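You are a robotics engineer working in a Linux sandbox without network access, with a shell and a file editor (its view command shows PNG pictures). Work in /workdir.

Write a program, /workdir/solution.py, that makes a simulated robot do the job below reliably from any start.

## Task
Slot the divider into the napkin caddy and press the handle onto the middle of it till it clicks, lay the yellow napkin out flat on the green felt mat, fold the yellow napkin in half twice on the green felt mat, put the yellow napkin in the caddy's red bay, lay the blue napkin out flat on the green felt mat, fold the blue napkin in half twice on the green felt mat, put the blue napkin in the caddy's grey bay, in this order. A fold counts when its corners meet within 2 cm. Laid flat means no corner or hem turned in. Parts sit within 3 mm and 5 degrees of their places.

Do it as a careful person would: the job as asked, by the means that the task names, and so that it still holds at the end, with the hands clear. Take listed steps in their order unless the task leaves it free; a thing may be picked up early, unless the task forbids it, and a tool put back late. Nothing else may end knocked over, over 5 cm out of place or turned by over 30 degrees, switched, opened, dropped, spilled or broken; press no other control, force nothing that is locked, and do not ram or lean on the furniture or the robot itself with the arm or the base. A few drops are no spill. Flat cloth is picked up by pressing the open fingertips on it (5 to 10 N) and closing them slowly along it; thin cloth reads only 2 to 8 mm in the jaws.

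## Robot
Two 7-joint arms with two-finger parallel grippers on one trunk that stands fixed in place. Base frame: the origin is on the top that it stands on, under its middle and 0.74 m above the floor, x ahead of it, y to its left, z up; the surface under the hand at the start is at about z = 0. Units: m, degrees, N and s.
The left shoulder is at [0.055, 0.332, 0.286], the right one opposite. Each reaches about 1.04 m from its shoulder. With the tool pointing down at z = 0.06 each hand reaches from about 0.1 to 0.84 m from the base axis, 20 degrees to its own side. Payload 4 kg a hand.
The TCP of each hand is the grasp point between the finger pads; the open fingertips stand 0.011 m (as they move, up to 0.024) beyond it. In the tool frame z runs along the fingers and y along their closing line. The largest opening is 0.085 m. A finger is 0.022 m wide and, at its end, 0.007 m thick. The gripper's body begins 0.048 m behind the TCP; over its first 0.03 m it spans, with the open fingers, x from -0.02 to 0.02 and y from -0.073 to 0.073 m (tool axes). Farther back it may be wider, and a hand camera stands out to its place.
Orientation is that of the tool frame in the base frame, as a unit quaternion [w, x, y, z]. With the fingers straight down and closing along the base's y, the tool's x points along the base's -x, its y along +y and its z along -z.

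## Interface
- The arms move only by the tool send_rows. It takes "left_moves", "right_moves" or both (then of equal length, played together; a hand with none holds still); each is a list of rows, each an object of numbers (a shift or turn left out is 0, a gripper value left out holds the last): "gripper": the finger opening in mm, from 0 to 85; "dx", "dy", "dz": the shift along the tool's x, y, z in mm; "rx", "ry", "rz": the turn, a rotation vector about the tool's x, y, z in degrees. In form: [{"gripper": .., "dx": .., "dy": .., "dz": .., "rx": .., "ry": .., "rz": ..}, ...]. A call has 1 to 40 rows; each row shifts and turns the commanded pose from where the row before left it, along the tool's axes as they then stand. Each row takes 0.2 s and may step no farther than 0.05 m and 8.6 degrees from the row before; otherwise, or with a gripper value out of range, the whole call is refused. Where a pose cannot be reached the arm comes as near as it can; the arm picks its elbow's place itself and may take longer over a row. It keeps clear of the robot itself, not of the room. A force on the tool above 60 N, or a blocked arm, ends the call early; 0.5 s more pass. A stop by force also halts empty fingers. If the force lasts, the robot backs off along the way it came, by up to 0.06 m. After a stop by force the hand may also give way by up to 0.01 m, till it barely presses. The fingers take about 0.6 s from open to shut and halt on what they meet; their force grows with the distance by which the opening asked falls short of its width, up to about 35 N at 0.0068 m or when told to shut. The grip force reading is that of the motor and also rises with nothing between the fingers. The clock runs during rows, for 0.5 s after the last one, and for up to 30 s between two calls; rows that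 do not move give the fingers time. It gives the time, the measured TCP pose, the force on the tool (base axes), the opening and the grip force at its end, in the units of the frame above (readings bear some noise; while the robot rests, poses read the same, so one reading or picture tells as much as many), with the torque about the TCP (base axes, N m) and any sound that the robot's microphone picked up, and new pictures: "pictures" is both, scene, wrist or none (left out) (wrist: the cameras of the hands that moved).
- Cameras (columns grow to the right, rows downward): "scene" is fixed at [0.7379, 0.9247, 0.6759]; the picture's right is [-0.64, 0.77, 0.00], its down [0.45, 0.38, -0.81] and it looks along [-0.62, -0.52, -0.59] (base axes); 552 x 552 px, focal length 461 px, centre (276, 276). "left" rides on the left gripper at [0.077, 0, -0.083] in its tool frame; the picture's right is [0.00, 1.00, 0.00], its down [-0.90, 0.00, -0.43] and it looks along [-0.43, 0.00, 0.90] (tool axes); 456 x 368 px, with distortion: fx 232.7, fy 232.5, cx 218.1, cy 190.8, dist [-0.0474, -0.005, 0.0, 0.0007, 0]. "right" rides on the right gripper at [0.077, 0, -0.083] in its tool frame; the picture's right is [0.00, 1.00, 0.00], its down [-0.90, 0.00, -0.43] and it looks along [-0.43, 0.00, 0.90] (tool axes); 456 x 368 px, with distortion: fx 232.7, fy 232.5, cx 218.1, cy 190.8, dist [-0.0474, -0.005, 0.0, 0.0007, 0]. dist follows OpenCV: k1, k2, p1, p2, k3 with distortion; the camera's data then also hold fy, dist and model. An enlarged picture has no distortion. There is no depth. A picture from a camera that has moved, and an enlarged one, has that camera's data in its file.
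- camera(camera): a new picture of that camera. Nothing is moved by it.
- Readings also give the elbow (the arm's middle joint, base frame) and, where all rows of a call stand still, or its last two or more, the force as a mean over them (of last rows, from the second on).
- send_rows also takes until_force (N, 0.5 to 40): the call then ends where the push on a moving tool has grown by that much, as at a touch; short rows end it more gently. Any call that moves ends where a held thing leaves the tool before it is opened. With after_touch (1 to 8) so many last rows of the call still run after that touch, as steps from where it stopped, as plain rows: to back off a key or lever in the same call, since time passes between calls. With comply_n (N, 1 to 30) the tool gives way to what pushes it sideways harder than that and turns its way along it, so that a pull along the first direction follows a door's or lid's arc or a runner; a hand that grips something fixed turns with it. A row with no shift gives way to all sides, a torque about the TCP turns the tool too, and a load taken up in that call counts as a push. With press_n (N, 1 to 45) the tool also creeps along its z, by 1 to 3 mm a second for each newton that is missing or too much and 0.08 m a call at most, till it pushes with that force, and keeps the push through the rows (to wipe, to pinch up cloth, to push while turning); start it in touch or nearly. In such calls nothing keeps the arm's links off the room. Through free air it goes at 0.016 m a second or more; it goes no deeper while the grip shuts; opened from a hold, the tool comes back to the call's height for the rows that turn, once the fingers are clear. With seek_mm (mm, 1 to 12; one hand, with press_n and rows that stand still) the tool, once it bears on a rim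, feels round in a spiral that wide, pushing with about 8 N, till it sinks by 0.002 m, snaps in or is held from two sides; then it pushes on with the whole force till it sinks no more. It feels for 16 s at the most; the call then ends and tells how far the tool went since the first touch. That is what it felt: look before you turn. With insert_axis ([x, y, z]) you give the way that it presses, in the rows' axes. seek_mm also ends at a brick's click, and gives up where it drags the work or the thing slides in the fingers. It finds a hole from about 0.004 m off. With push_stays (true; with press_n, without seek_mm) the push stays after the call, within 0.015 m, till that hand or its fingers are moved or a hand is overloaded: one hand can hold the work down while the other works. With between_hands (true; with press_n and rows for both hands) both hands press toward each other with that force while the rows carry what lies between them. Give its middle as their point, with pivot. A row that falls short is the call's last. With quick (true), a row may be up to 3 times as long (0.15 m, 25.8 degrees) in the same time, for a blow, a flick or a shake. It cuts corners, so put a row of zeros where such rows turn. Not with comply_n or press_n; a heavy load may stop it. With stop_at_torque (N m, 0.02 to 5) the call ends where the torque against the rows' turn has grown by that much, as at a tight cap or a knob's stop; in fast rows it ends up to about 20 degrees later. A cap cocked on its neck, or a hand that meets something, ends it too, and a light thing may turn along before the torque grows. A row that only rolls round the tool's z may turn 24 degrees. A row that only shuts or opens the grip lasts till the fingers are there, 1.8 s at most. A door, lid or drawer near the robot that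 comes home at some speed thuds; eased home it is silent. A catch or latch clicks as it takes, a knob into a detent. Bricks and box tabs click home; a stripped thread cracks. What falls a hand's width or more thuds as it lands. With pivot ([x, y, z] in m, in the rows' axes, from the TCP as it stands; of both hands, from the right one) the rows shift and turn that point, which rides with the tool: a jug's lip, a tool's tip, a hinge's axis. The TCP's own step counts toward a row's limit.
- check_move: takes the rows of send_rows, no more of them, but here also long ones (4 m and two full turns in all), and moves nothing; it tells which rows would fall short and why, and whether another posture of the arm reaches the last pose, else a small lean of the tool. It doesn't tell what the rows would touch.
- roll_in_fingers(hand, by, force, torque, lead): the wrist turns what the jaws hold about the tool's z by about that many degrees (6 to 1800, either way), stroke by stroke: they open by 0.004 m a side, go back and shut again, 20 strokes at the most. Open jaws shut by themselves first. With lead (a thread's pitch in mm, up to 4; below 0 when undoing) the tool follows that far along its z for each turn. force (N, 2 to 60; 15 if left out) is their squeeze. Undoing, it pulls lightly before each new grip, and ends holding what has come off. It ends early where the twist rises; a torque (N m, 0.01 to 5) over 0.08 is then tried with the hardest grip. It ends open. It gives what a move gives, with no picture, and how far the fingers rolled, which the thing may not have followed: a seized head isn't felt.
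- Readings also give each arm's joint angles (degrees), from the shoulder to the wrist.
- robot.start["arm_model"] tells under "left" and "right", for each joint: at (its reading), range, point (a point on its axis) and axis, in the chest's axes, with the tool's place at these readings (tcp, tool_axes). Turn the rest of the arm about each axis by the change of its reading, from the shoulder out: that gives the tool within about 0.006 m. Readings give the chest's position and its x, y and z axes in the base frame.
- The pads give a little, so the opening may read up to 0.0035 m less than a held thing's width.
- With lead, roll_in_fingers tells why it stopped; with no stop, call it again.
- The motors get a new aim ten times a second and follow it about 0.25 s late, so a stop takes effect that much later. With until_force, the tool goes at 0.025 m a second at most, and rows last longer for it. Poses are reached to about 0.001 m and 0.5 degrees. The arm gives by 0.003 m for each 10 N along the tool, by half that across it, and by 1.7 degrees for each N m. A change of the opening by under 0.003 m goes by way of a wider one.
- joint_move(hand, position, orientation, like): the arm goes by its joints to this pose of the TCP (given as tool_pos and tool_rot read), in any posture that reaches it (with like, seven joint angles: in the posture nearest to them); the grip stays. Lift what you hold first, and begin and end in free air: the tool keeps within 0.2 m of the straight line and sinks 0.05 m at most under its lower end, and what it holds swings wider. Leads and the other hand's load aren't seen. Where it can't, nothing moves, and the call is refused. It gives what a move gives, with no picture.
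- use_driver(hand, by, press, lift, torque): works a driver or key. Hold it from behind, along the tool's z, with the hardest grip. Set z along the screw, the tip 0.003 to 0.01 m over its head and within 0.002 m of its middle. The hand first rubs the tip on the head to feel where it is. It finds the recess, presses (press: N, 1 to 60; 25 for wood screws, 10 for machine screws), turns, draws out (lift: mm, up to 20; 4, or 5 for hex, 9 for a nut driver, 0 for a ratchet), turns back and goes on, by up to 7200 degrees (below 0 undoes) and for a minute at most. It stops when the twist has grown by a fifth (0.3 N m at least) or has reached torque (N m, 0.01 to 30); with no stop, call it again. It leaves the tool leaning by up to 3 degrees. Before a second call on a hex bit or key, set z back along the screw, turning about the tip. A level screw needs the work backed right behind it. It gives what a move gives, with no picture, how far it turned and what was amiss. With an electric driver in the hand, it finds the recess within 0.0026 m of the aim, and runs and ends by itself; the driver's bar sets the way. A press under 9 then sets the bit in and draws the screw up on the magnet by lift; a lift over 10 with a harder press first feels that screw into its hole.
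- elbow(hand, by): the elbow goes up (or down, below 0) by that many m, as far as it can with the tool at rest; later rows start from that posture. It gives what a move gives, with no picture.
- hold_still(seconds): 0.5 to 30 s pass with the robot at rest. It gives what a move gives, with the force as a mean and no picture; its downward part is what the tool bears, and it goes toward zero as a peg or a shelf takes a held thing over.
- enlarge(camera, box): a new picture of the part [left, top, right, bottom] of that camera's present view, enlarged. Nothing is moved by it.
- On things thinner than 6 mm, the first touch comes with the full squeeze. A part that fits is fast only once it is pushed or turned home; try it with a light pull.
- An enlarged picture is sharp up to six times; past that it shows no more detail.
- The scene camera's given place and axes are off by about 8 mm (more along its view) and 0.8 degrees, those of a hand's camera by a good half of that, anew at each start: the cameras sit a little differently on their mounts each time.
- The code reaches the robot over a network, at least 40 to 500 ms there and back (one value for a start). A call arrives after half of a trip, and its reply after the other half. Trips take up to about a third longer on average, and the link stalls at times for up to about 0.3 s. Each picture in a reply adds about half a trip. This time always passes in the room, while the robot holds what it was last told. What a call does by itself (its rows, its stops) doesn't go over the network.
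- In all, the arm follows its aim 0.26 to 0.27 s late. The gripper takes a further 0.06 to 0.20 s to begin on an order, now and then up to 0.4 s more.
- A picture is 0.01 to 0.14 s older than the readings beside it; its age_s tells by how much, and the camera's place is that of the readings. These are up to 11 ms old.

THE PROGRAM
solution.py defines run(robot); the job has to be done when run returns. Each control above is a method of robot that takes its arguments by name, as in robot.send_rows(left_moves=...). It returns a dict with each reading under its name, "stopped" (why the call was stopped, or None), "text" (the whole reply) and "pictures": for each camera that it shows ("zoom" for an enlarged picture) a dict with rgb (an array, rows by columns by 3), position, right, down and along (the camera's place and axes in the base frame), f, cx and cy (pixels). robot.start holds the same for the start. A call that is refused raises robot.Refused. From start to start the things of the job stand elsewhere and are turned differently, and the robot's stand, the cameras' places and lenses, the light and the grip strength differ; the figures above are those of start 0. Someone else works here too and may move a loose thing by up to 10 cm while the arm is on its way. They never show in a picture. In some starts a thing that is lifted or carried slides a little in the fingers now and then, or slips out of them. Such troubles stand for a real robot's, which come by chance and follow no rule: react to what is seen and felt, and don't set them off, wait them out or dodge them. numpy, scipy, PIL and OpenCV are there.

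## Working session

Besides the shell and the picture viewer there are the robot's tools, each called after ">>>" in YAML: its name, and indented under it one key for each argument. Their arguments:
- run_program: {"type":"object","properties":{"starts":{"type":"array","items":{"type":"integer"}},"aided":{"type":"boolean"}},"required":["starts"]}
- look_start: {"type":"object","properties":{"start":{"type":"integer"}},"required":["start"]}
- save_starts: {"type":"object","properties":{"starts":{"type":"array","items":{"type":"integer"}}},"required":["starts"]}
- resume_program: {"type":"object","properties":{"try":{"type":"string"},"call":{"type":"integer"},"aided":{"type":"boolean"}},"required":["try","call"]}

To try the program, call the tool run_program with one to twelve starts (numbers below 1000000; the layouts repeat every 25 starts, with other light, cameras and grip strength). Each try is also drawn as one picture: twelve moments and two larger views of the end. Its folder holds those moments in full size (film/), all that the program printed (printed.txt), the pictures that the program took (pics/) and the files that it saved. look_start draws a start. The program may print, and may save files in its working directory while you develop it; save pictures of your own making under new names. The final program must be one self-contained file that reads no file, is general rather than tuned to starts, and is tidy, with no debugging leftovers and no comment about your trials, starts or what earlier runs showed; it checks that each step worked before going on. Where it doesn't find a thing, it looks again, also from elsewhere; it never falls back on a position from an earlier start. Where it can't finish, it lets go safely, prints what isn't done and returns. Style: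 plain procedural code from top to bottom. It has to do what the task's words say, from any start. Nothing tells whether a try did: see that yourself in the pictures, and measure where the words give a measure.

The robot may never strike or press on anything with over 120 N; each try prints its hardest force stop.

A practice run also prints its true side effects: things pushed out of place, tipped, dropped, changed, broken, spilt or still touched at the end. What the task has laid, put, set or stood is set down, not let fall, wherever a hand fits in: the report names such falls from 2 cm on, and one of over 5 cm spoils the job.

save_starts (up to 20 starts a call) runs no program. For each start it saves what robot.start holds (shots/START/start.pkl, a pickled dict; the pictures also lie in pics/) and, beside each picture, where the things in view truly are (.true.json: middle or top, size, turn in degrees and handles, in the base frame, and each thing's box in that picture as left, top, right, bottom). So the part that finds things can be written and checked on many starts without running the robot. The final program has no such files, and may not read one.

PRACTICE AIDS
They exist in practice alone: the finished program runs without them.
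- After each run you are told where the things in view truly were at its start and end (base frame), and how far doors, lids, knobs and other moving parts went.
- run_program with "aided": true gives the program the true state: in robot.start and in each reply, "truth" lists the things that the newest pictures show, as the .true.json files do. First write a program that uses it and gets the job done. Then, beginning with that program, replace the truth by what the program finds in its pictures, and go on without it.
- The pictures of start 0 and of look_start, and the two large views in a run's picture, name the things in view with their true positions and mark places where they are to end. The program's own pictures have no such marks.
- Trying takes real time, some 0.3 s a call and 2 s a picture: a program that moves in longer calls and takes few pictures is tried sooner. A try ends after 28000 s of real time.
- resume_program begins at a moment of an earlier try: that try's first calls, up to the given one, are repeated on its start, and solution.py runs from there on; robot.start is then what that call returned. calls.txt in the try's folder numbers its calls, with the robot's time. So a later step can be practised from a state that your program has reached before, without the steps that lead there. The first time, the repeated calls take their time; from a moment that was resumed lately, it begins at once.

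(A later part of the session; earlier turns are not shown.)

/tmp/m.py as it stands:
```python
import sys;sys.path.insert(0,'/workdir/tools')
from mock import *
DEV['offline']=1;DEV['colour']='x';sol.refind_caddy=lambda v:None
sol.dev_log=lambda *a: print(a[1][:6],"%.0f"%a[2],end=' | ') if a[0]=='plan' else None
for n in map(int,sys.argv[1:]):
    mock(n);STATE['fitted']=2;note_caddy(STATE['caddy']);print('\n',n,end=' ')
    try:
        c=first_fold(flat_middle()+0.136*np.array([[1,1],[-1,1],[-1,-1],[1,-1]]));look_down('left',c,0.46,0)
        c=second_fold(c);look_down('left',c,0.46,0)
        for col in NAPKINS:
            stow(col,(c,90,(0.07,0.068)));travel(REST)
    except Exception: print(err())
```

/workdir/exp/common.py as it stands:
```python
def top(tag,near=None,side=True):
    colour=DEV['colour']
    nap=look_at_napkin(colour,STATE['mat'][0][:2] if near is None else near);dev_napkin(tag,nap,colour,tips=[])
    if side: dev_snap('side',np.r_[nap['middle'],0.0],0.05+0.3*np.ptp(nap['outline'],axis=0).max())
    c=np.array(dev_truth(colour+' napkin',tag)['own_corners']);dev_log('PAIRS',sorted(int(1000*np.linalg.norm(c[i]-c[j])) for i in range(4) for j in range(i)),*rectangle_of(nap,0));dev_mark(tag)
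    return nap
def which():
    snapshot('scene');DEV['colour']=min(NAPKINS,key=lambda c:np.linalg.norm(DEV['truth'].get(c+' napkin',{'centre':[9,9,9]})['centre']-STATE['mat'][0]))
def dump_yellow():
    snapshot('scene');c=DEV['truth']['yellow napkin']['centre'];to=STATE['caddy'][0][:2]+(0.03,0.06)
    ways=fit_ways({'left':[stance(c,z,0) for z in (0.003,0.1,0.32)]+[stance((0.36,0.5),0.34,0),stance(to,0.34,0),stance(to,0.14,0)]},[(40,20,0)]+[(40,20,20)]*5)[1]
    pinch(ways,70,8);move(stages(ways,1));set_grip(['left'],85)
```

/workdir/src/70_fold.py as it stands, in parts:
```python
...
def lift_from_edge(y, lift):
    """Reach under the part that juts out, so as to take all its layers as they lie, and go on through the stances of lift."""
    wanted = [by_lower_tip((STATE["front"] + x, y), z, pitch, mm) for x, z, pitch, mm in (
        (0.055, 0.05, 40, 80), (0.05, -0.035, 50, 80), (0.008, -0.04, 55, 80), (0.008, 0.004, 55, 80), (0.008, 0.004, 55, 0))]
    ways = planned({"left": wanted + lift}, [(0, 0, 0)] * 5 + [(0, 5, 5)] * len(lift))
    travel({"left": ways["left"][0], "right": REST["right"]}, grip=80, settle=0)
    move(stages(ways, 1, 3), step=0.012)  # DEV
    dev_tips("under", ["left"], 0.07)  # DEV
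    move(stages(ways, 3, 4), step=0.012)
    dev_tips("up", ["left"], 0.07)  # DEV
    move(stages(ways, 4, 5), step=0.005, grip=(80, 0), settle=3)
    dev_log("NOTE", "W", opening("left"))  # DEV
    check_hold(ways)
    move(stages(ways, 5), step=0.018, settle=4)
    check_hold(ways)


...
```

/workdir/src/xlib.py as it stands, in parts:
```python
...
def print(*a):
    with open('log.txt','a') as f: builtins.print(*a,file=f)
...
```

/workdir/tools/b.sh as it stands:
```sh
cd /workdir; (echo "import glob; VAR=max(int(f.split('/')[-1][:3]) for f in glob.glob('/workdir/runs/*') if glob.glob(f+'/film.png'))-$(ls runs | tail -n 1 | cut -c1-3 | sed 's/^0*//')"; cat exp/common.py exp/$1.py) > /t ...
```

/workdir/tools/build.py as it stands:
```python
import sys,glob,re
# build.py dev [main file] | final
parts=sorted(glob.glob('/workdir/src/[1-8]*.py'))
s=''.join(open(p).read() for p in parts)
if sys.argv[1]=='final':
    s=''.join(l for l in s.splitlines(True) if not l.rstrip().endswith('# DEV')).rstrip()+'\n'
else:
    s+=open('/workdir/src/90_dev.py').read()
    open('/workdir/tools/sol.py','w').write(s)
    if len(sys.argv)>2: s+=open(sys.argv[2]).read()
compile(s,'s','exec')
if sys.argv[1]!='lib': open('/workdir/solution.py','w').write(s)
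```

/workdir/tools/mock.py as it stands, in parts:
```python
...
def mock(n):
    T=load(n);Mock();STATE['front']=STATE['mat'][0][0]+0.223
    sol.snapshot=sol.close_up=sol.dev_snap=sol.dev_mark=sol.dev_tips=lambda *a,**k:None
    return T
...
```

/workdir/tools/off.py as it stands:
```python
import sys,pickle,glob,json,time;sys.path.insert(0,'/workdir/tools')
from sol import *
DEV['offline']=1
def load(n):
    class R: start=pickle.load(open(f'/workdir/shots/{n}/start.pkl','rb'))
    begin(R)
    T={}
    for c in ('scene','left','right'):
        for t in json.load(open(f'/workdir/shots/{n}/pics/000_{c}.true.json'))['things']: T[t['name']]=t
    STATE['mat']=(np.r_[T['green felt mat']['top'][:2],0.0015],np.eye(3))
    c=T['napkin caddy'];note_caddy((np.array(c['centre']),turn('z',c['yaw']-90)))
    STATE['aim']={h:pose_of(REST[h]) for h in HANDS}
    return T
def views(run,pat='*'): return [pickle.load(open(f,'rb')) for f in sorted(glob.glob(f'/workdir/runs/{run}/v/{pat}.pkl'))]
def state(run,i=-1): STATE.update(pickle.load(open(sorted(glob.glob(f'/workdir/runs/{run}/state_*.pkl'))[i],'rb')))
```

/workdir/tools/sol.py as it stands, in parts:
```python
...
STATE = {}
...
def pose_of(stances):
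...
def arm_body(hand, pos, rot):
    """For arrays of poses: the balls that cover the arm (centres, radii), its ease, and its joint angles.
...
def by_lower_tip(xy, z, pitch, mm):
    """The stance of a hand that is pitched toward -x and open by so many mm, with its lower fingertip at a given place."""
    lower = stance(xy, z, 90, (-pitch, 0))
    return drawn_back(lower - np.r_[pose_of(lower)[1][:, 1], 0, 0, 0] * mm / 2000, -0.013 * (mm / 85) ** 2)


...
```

```bash
cd /workdir && cat src/40_caddy.py; sed -n 22,48p runs/067_start517/calls.log | cut -c1-230; grep -E "ERROR" runs/067_start517/log.txt | head -2
```

```text
# ---------------------------------------------------------------- putting the caddy together

# The parts' places in the caddy's axes, and the tool's poses on them in their own.
DIVIDER_SEAT = np.array([0, 0, FLOOR + DIVIDER_HALF[2] - CADDY_HALF[2]]), turn("z", 90)
HANDLE_SEAT = np.array([0, 0, 0.057]), turn("z", 90)
BY_THE_END = np.array([-0.096, 0, 0]), np.array([[0, 0, 1], [0, -1, 0], [1, 0, 0]])
BY_THE_TOP = np.array([0, 0, 0.032]), np.diag([1, -1, -1])
ROUND_THE_HANDLE = np.array([0, 0, 0.016]), np.diag([1, -1, -1])
HALF_TURN = np.zeros(3), turn("z", 180)


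def corners_of(pose, half):
    return pose[0] + (np.array(list(np.ndindex(2, 2, 2))) * 2 - 1) * half @ pose[1].T


def across_the_width(divider):
    """The tool's pose, in the divider's axes, that grasps the lying divider from above without touching the table."""
    down = -np.sign(divider[1][2, 1])
    return np.array([0, -down * max(0.004, MAT_TOP + 0.0185 - divider[0][2]), 0]), turn("x", -90 * down)


def either_way(pose):
    return [stance_of(pose), stance_of(joined(pose, HALF_TURN))]


def refind_caddy(views):
    """Measure the caddy anew; look for it if it is no longer where it was."""
    (pose, share), = fit_things(views, [(caddy_edges, STATE["caddy"], LYING)], (0.008, 0.003))
    dev_log("refind", pose[0], heading(pose[1][:, 0]), share)  # DEV
    if share < 0.25 or np.linalg.norm(pose[0] - STATE["caddy"][0]) > 0.004:
        scene = snapshot("scene")
        pose = rough_caddy(scene)
        if pose is None:
            raise Setback("the caddy is not in sight")
        (pose, share), = fit_things(views + [scene], [(caddy_edges, pose, LYING)], (0.015, 0.006, 0.003))
    note_caddy(pose)


def rough_divider(view):
    a, thick, b = DIVIDER_HALF
    for z, near in ((RIM, STATE["caddy"][0]), (MAT_TOP, STATE["mat"][0])):
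        pose, score = find_shape(view, [("wood", z + 2 * thick, [(0, 0, a + 0.025, b + 0.025, -0.7), (0, 0, a, b, 1)])], near, 0.2, 180)
        over_caddy = (np.abs(joined(inverse(STATE["caddy"]), pose)[0]) < CADDY_HALF)[:2].all()
        dev_log("rough divider", pose[0], heading(pose[1][:, 0]), score)  # DEV
        if score > 0.55 and over_caddy == (z == RIM):
            return pose[0] + (z + thick) * UP, pose[1] @ turn("x", 90)
    return None


def exact_divider(view, guess):
    (pose, share), = fit_things([view], [(divider_edges, guess, (0.02, 0, 0.02, 0, 10, 0))], (0.008, 0.004, 0.002))
    dev_fit("divider", [view], pose, share)  # DEV
    return pose if share > 0.3 else None


def rough_handle(view):
    a, b, high = HANDLE_HALF
    pattern = [(0, 0, a + 0.02, b + 0.02, -0.4), (0, 0, a + 0.004, b + 0.004, 0), (0, 0, a - 0.002, b - 0.002, 1)]
    pose, score = find_shape(view, [("brown", FLOOR + 2 * high, pattern)], STATE["caddy"][0] - (0, 0.06, 0), 0.22, 180, 0.002)
    dev_log("rough handle", pose[0], heading(pose[1][:, 0]), score)  # DEV
    return (pose[0] + (FLOOR + high) * UP, pose[1]) if score > 0.5 else None


def exact_handle(view, guess):
    """The handle's pose from its top face against what it lies on, seen from above."""
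    grid = level_grid((0, 0), 0.06, HANDLE_HALF[2] - 0.001, 0.0003)[120:-120]
    rgb, seen = sample(view, guess[0] + grid @ guess[1].T)
    hue = sum(chroma(cv2.GaussianBlur(rgb, (0, 0), 2)))
    middle, around = (np.abs(grid[..., :2]) < HANDLE_HALF[:2] - 0.003).all(-1), np.abs(grid[..., 1]) > 0.017
    if abs(np.median(hue[middle]) - np.median(hue[around & seen])) < 0.3:
        hue = np.subtract(*chroma(cv2.GaussianBlur(rgb, (0, 0), 2)))
    alike = np.abs(hue - np.median(hue[middle])) < np.abs(hue - np.median(hue[around & seen]))
    points = grid[largest(opened(closed(alike & seen, 2), 16))][:, :2]
    dev_img("handle", np.where(alike[..., None], rgb + 40, rgb))  # DEV
    if len(points) < 1000:
        return None
    slope = np.polyfit(*points.T, 1)[0]
    size = np.sqrt(12) * (points @ turn("z", np.degrees(slope))[:2, :2]).std(0)
    pose = joined(guess, (np.r_[points.mean(0), 0], turn("z", np.degrees(slope))))
    dev_log("exact handle", size, pose[0], heading(pose[1][:, 0]))  # DEV
    return pose if np.abs(size - 2 * HANDLE_HALF[:2]).max() < 0.006 else None


def find_part(name, rough, exact, half, height):
    """Find a lying part and measure it from straight above. Gives its pose and that picture."""
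    middle = STATE["caddy"][0]
    pose = search(rough, look_down("left", middle, 0.36, -90), [middle, STATE["mat"][0]], name)
    look_down("left", pose[0], height, heading(pose[1][:, 0] * -np.sign(pose[1][1, 0])))
    view = close_up("left", corners_of(pose, half + 0.03))
    pose = exact(view, pose)
    if pose is None:
        raise Setback(f"the {name} is not where it was seen")
    return pose, view


def find_divider():
    """The pose of the lying divider, with its z pointing away from the notches."""
    pose, view = find_part("divider", rough_divider, exact_divider, DIVIDER_HALF, 0.29)

    def contrast(side):
        points = np.array([[[end * x, 0, side * z] for x in np.linspace(0.081, 0.102, 22)] for end in (1, -1) for z in (0.023, 0.026, 0.029)])
        return sample(view, pose[0] + DIVIDER_HALF[1] * UP + points @ pose[1].T)[0].std(1).sum()

    dev_log("notches", contrast(-1), contrast(1))  # DEV
    return pose if contrast(-1) > contrast(1) else (pose[0], pose[1] @ turn("y", 180))


def shut_on(hand, thickness, name):
    set_grip([hand], 0, wait=2)
    if not -0.0045 < opening(hand) - thickness < 0.002:
        raise Setback(f"the {hand} hand did not get hold of the {name}")


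def pick_up(name, pose, exact, grasp, width, thickness):
    """Grasp a part from above with the left hand and lift it. Gives its pose in the tool's axes."""
    options = either_way(joined(pose, grasp))
    above = easiest("left", [at_height(s, 0.115) for s in options], [0, 0])
    low = min(options, key=lambda s: abs(wrap(s[3] - above[3])))
    travel({"left": above}, grip=width, settle=0)
    move({"left": [drawn_back(low, 0.04)]}, step=0.025, settle=3)
    seen = exact(snapshot("left"), pose)
    if seen is None or np.linalg.norm(seen[0] - pose[0]) > 0.004 or seen[1][:, 0] @ pose[1][:, 0] < 0.998:
        raise Setback(f"the {name} has been moved")
    if move({"left": [low]}, step=0.005, until_force=10):
        raise Setback(f"the fingers met something beside the {name}")
    shut_on("left", thickness, name)
    held = joined(inverse(measured("left")), pose)
    move({"left": [drawn_back(low, 0.02)]}, step=0.01, settle=0)
    return held[0] * [1, 0, 1], held[1].round()


def turn_upright(held):
    """Pass the divider to the right hand and back, low over the mat, so that the left one holds its top edge."""
    best = np.inf, None
    for x, y, swing, tilt in ((x, y, swing, tilt) for x in (0.3, 0.34) for y in (0.34, 0.4) for swing in (90, 70) for tilt in (25, 35)):
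        upright = np.array([x, y, 0.075 + 0.0013 * tilt]), turn("ZY", (swing, tilt))
        for ends, roll, right_flip, left_flip in np.ndindex(2, 2, 2, 2):
            flat = upright[0], upright[1] @ turn("x", 90 - 180 * roll)
            first = stance_of(joined(flat, inverse(joined(held, HALF_TURN) if ends else held)))
            if np.hypot(*first[4:]) > 60:
                continue
            taken, turned = (either_way(joined(pose, BY_THE_END))[right_flip] for pose in (flat, upright))
            turned[3] = taken[3] + wrap(turned[3] - taken[3])
            last = either_way(joined(upright, BY_THE_TOP))[left_flip]
            left = arm_body("left", *pose_of([first, drawn_back(first, 0.09), drawn_back(last, 0.06), last]))
            right = arm_body("right", *pose_of([taken, (taken + turned) / 2, turned, turned]))
            ease = min(left[2].min(), right[2].min(), (gap_between(left, right).min() - 0.008) / 0.025)
            rolls = np.abs(np.diff([joints_at("left", STATE["aim"]["left"])[5], *left[3][:, 5]])).sum() + np.abs(np.diff(right[3][:, 5])).sum()
            cost = 5 * max(0, 1 - ease) + rolls / 300 + tilt / 100 + 0.3 * right_flip
            if cost < best[0]:
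                best = cost, (first, taken, turned, last)
    first, taken, turned, last = best[1]
    dev_log("hand-over", best)  # DEV
    move({"left": [at_height(present("left"), 0.1)]}, settle=0)
    travel({"left": first, "right": drawn_back(taken, 0.1)}, step=0.03)
    set_grip(["right"], 55, wait=0)
    move({"right": [taken]}, step=0.02, settle=3)
    shut_on("right", 2 * DIVIDER_HALF[1], "divider")
    set_grip(["left"], 85)
    move({"left": [drawn_back(first, 0.09)]}, step=0.025, settle=0)
    move({"right": [turned]})
    travel({"left": drawn_back(last, 0.06)}, grip=40)
    move({"left": [last]}, step=0.015, settle=3)
    shut_on("left", 2 * DIVIDER_HALF[1], "divider")
    set_grip(["right"], 40)
    move({"right": [drawn_back(turned, 0.09)]}, step=0.025, settle=0)
    return inverse(BY_THE_TOP)


def hold_over(seat, held, height, near_yaw):
    """The left hand's stance that holds a part this high over its seat."""
    options = [stance_of(joined(joined(STATE["caddy"], place), inverse(held))) for place in (seat, joined(seat, HALF_TURN))]
    return min(options, key=lambda s: abs(wrap(s[3] - near_yaw))) + np.r_[height * UP, 0, 0, 0]


def measure_divider(held, yaw):
    """Hold the divider over the felt and see how it sits between the pads."""
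    shown = stance(STATE["mat"][0][:2] + (0.13, 0.03), 0.06, yaw)
    travel({"left": at_height(shown, 0.1), "right": REST["right"]}, step=0.03, settle=0)
    move({"left": [shown]}, step=0.02, settle=4)
    pose = joined(measured("left"), held)
    views = [close_up("scene", corners_of(pose, DIVIDER_HALF + 0.03))]
    (pose, share), = fit_things(views, [(divider_edges, pose, (0.005, 0, 0.005, 0, 3, 0))], (0.02, 0.006, 0.002))
    dev_fit("held", views, pose, share); dev_log("expected", joined(measured("left"), held)[0]); dev_truth("caddy divider")  # DEV
    return joined(inverse(measured("left")), pose) if share > 0.3 else held


def hover(seat, held, height, yaw):
    """Hold a part over its seat, and make sure that the caddy is still where it was."""
    for _ in range(2):
        over, before = hold_over(seat, held, height, yaw), STATE["caddy"][0]
        move({"left": [at_height(present("left", over[3]), over[2] + 0.012), over + [0, 0, 0.012, 0, 0, 0], over]}, step=0.03, settle=4)
        refind_caddy([close_up("scene", corners_of(STATE["caddy"], CADDY_HALF + 0.03)), snapshot("left")])
        if np.linalg.norm(STATE["caddy"][0] - before) < 0.004:
            return
    raise Setback("the caddy does not stay in place")


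def clicked():
    return "snap" in STATE["heard"] or "click" in STATE["heard"]


def slot_divider():
    """Pick up the divider, turn it upright and lower it into the caddy's slots."""
    divider = find_divider()
    held = turn_upright(pick_up("divider", divider, exact_divider, across_the_width(divider), 85, 2 * DIVIDER_HALF[2]))
    yaw = easiest("left", [hold_over(DIVIDER_SEAT, held, 0.06, yaw) for yaw in (90, -90)], [0, 0], REST["right"])[3]
    for _ in range(3):
        held = measure_divider(held, yaw)
        hover(DIVIDER_SEAT, held, 0.052, yaw)
        seat = hold_over(DIVIDER_SEAT, held, 0, yaw)
        move({"left": [at_height(seat, seat[2] + 0.039)]}, step=0.01, settle=3)
        move({"left": [at_height(seat, seat[2] - 0.003)]}, step=0.003, until_force=8)
        if stance_of(measured("left"))[2] > seat[2] + 0.003:
            send({"left": [{"dz": 0.0}] * 3}, press_n=15, seek_mm=5)
        seated = joined(STATE["caddy"], DIVIDER_SEAT)
        views = [close_up("scene", corners_of(seated, DIVIDER_HALF + 0.03))]
        (pose, share), = fit_things(views, [(divider_edges, seated, (0.003, 0, 0.01, 0, 3, 0))], (0.02, 0.006, 0.002))
        dev_fit("seated", views, pose, share); dev_truth("caddy divider"); dev_log("sunk", stance_of(measured("left"))[2] - seat[2])  # DEV
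        looks_seated = share > 0.25 and pose[0][2] - seated[0][2] < 0.002 and abs(pose[1][2, 0]) < 0.02
        if looks_seated or stance_of(measured("left"))[2] < seat[2] + 0.003:
            set_grip(["left"], 30)
            move({"left": [at_height(seat, 0.13)]}, step=0.025, settle=0)
            STATE["fitted"] = 1
            return note_caddy(STATE["caddy"])
        move({"left": [at_height(present("left"), 0.13)]}, step=0.01, settle=0)
    measure_divider(held, yaw)
    raise Setback("the divider does not sink into its slots")


def press_handle():
    """Set the handle on the divider and press, easing it along the edge till it clicks into the middle."""
    handle, _ = find_part("handle", rough_handle, exact_handle, HANDLE_HALF, 0.25)
    held = pick_up("handle", handle, exact_handle, ROUND_THE_HANDLE, 42, 2 * HANDLE_HALF[1])
    move({"left": [at_height(present("left"), 0.11)]}, step=0.03, settle=0)
    high = easiest("left", [hold_over(HANDLE_SEAT, held, 0.042, yaw) for yaw in (90, -90)], [0, 0])
    if abs(wrap(high[3] - present("left")[3])) > 40:
        travel({"left": at_height(high, 0.12)}, settle=0)
    hover(HANDLE_SEAT, held, 0.03, high[3])
    seat = hold_over(HANDLE_SEAT, held, 0, high[3])
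    move({"left": [at_height(seat, seat[2] + 0.02)]}, step=0.01, settle=3)
    STATE["heard"] = ""
    move({"left": [at_height(seat, seat[2] - 0.003)]}, step=0.002, until_force=6)
    if not clicked() and stance_of(measured("left"))[2] > seat[2] + 0.006:
        send({"left": [{"dz": 0.0}] * 3}, press_n=10, seek_mm=3)
    send({"left": [{"dz": 0.0}] * 5}, press_n=11)
    for nudge in np.repeat([1.5, -1.5] * 3, [3, 7, 10, 13, 18, 24]):
        if not clicked():
            send({"left": [{"dx": float(nudge)}] + [{"dz": 0.0}] * 2}, press_n=11)
    dev_snap("pressed", seat[:3], 0.08); dev_truth("caddy handle")  # DEV
    if not clicked():
        beside = np.r_[(STATE["caddy"][0] + BAY_MIDDLE * STATE["caddy"][1][:, 0])[:2], 0.12, seat[3:]]
        move({"left": [at_height(present("left", seat[3]), 0.12), beside]}, step=0.015)
        raise Setback("the handle does not click")
    set_grip(["left"], 42)
    move({"left": [at_height(present("left"), 0.14)]}, step=0.025, settle=0)
    STATE["fitted"] = 2
    note_caddy(STATE["caddy"])


36 96.6 slot_divider>turn_upright>set_grip [1]  R 340.7,239.3,232.2 w55.3 F-0.2,-0.1,-0.1 j30/11  
37 99.7 slot_divider>turn_upright>move [11]  R 340.8,320.6,174.1 w55.3 F1.0,0.2,-0.1 j42/9  
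38 101.7 turn_upright>shut_on>set_grip [3]  R 341.0,321.0,175.3 w7.1 F0.4,1.2,2.0 j42/9  
39 103.3 slot_divider>turn_upright>set_grip [2]  L 341.1,403.2,122.8 w85.1 F0.6,-0.1,-0.2 j30/6  
40 105.4 slot_divider>turn_upright>move [6]  L 340.7,455.6,196.9 w85.1 F0.9,0.3,1.1 j25/9  
41 109.6 slot_divider>turn_upright>move [17]  R 341.6,320.8,175.4 w7.0 F0.0,-0.1,-1.1 j43/-7  
42 112.3 slot_divider>turn_upright>travel [7]  L 340.8,452.5,195.3 w40.6 F-0.1,0.8,0.3 j25/9  
43 115.1 slot_divider>turn_upright>move [10]  L 340.6,418.5,146.1 w40.6 F0.9,-0.3,-0.5 j28/8  
44 117.0 turn_upright>shut_on>set_grip [3]  L 340.9,418.6,146.1 w6.9 F1.5,-0.4,-0.2 j28/7  
45 118.4 slot_divider>turn_upright>set_grip [2]  R 341.4,321.7,175.0 w40.0 F1.1,0.5,-0.2 j43/-7  
46 120.5 slot_divider>turn_upright>move [6]  R 341.2,247.2,226.8 w40.0 F0.6,0.3,0.3 j32/-7  
47 126.1 slot_divider>measure_divider>travel [24]  L 381.4,407.0,123.7 w6.9 F-0.8,0.8,0.2 j19/16 R 349.6,-100.8,243.5 w40.0 F-0.5,-0.3,-0.5 j12/0  
48 128.8 slot_divider>measure_divider>move [9]  L 380.8,406.9,84.0 w6.9 F0.3,-0.1,0.4 j24/14  
50 134.0 slot_divider>hover>move [19]  L 258.9,667.4,125.4 w6.9 F-1.0,0.2,-0.6 j26/21  
53 137.5 <lambda>>slot_divider>move [8]  L 258.5,668.6,112.4 w6.9 F0.5,1.0,0.9 j27/21  
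54 141.0 <lambda>>slot_divider>move [17] {'until_force': 8} L 258.6,668.6,82.0 w6.9 F1.0,1.7,0.6 j31/19 stopped in row 14 (left hand): the force on the tool changed by as much as was asked; the commanded pose now l 
55 158.3 attempt><lambda>>slot_divider [3] {'press_n': 15, 'seek_mm': 5} L 256.0,656.5,80.1 w6.9 F7.0,3.9,7.4 j29/18  {'the left tool went since the first touch': [-0.0028, -0.012, -0.0014]}
57 161.7 <lambda>>slot_divider>move [10]  L 251.3,655.2,150.7 w6.9 F0.0,0.0,-0.6 j21/23  
58 164.9 slot_divider>measure_divider>travel [12]  L 376.0,406.0,122.9 w6.9 F-0.5,-0.3,-1.1 j19/18 R 349.8,-100.8,243.4 w40.0 F-0.1,0.3,0.0 j12/0  
59 167.6 slot_divider>measure_divider>move [9]  L 376.0,405.1,83.0 w6.9 F0.2,0.5,-0.3 j25/15  
61 172.8 slot_divider>hover>move [19]  L 254.9,667.6,131.5 w6.9 F0.2,0.4,-0.9 j25/25  
65 177.5 slot_divider>hover>move [9]  L 248.9,651.0,132.0 w6.9 F-0.3,0.5,-1.0 j23/25  
68 181.0 <lambda>>slot_divider>move [8]  L 249.9,652.3,119.1 w6.9 F-0.3,1.0,1.3 j25/24  
69 183.5 <lambda>>slot_divider>move [16] {'until_force': 8} L 249.7,652.7,102.7 w6.9 F-0.8,0.8,1.6 j27/23 stopped in row 8 (left hand): the force on the tool changed by as much as was asked; the commanded pose now li 
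70 200.7 attempt><lambda>>slot_divider [3] {'press_n': 15, 'seek_mm': 5} L 243.9,652.4,98.0 w7.1 F-0.1,2.8,7.4 j28/21  {'the left tool went since the first touch': [-0.0057, -0.0003, -0.0048]}
72 203.9 <lambda>>slot_divider>move [9]  L 242.7,651.3,151.3 w6.9 F-0.6,-0.1,-5.5 j22/24  
73 207.2 slot_divider>measure_divider>travel [12]  L 381.5,406.0,123.1 w6.9 F0.0,-0.3,-5.9 j20/20 R 349.8,-100.7,243.4 w40.0 F0.1,0.3,0.5 j12/0  
[74 210s] ERROR Setback('the left hand fell short of its aim') <lambda>:1628 > slot_divider:994 > measure_divider:965 > move:276 > play:258
[83 230s] ERROR Setback('the divider is not in sight') <lambda>:1628 > slot_divider:990 > find_divider:883 > find_part:872 > search:734
```

```bash
cd /workdir && cat > /tmp/b2.py <<'E'
import sys;sys.path.insert(0,'/workdir/tools')
from mock import *
for n in (0,5):
    mock(n);y=STATE['mat'][0][1]-0.09
    for x,z,mm in ((0.05,-0.035,80),(0.008,-0.04,80),(0.008,0.004,80),(0.008,0.004,0)):
        print(n,x,z,mm,[(p,round(float(b[2][0]),1),int(b[3][0,4])) for p in (40,45,50,55) for b in [arm_body('left',*pose_of(by_lower_tip((STATE['front']+x,y),z,p,mm)))]])
print(STATE['reply']['arm_model']['left']['range'])
E
python3 /tmp/b2.py; grep -E "fit|sunk|TRUTH|refind|expected" runs/067_start517/log.txt | head -14 | cut -c1-170;  grep -E "sunk" runs/067*/log.txt | cut -d' ' -f4 | xargs; grep -B3 -A3 "stopped in row 12" runs/067_start503/calls.log | cut -c1-330; grep -E "fit|TRUTH|expected" runs/067_start503/log.txt | tail -4 | cut -c1-170
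```

```text
0 0.05 -0.035 80 [(40, 2.0, 91), (45, 1.3, 100), (50, 0.3, 109), (55, -0.7, 120)]
0 0.008 -0.04 80 [(40, 2.5, 83), (45, 2.2, 91), (50, 1.4, 99), (55, 0.5, 107)]
0 0.008 0.004 80 [(40, 2.6, 87), (45, 1.8, 94), (50, 1.1, 102), (55, 0.3, 110)]
0 0.008 0.004 0 [(40, 2.0, 92), (45, 1.3, 100), (50, 0.4, 108), (55, -0.4, 117)]
5 0.05 -0.035 80 [(40, 2.8, 82), (45, 2.3, 89), (50, 1.5, 97), (55, 0.7, 105)]
5 0.008 -0.04 80 [(40, 2.5, 74), (45, 2.9, 82), (50, 2.3, 89), (55, 1.6, 96)]
5 0.008 0.004 80 [(40, 3.1, 79), (45, 2.7, 86), (50, 2.0, 92), (55, 1.3, 99)]
5 0.008 0.004 0 [(40, 2.9, 83), (45, 2.3, 90), (50, 1.6, 97), (55, 0.8, 104)]
[[-175.0, 175.0], [-126.0, 126.0], [-175.0, 175.0], [2.0, 145.0], [-175.0, 175.0], [-117.0, 117.0], [-175.0, 175.0]]
[27 70s] fit divider [0.1731 0.6663 0.0435] 91.91 tilt -0.0 0.66
[30 80s] fit divider [0.1739 0.6657 0.0435] -88.22 tilt 0.0 0.55
[49 129s] fit held [0.3807 0.4081 0.0517] 92.11 tilt 0.42 0.7
[49 129s] expected [0.3808 0.4069 0.052 ]
[49 129s] TRUTH  caddy divider [0.381, 0.407, 0.052] 92.0 0
[52 134s] refind [0.2582 0.6689 0.02  ] 1.8349 0.6979
[56 158s] fit seated [0.2586 0.6549 0.0413] 91.83 tilt -2.31 0.52
[56 158s] TRUTH  caddy divider [0.257, 0.657, 0.041] 91.0 1
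[56 158s] sunk 0.0068
[60 168s] fit held [0.3756 0.406  0.0435] 91.95 tilt -0.89 0.47
[60 168s] expected [0.3756 0.4058 0.0507]
[60 168s] TRUTH  caddy divider [0.376, 0.404, 0.044] 92.0 1
[63 173s] refind [0.2509 0.6534 0.02  ] 0.8276 0.7904
[67 178s] refind [0.2511 0.6537 0.02  ] 0.7433 0.7561
-0.002 -0.0019 -0.0003 -0.0021 -0.0001 -0.0013 0.004 0.0033 -0.0008 0.0068 0.0175 -0.0011 -0.0021
46 112.5 slot_divider>turn_upright>move [6]  R 340.7,248.0,227.9 w39.9 F0.6,-0.3,0.1 j32/-8  
47 118.0 slot_divider>measure_divider>travel [24]  L 381.9,455.5,124.4 w6.8 F-0.7,0.5,-0.3 j20/0 R 347.8,-99.4,243.3 w39.9 F-0.8,0.0,1.1 j12/0  
48 120.5 slot_divider>measure_divider>move [9]  L 379.5,456.6,84.2 w6.8 F0.0,0.1,-0.2 j25/0  
50 123.8 slot_divider>hover>move [20]  L 281.7,614.6,137.8 w0.1 F1.2,0.1,0.1 j20/4 stopped in row 12 (left hand): the held thing left the tool; the commanded pose is now the measured one 
51 125.2 attempt>clear_hands>set_grip [2]  L 282.6,613.7,137.7 w24.9 F0.6,0.8,0.4 j20/4  
52 127.3 <genexpr>>attempt>clear_hands [7]  L 282.3,614.1,154.4 w24.9 F0.2,0.3,-0.2 j18/4 R 347.7,-99.3,243.2 w39.9 F0.5,-0.2,-0.3 j12/0  
53 134.3 find_part>look_down>travel [31]  L 270.5,730.9,265.7 w85.5 F-0.5,1.3,0.2 j29/-31 R 347.7,-99.3,243.1 w85.2 F-0.1,0.4,0.4 j12/0  
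[30 74s] fit divider [0.1321 0.7262 0.0435] -90.41 tilt 0.0 0.55
[49 120s] fit held [0.3794 0.4558 0.0509] 89.6 tilt -0.09 0.83
[49 120s] expected [0.3795 0.4565 0.0522]
[49 120s] TRUTH  caddy divider [0.379, 0.455, 0.052] 90.0 0
```

```bash
cd /workdir && sed -i 's/(0.05, -0.035, 50, 80), (0.008, -0.04, 55, 80), (0.008, 0.004, 55, 80), (0.008, 0.004, 55, 0)/(0.05, -0.04, 45, 80), (0.008, -0.04, 50, 80), (0.008, 0.004, 50, 80), (0.008, 0.004, 45, 0)/' src/70_fold.py; python3 tools/build.py lib; python3 /tmp/m.py 0 3 5 9; bash tools/b.sh r1
```

```text
 0 first_ 4 | lift_f 1 | second 0 | lift_f 0 | plan_s 3 | plan_s 3 | lift_f 0 | plan_s 0 | plan_s 0 | 
 3 first_ 2 | lift_f 1 | second 0 | lift_f 0 | plan_s 0 | plan_s 0 | lift_f 0 | plan_s 1 | plan_s 1 | 
 5 first_ 6 | lift_f 0 | second 0 | lift_f 2 | plan_s 0 | plan_s 0 | lift_f 2 | plan_s 1 | plan_s 1 | 
 9 first_ 6 | lift_f 0 | second 0 | lift_f 2 | plan_s 0 | plan_s 0 | lift_f 2 | plan_s 1 | plan_s 1 | 23:14:21
```

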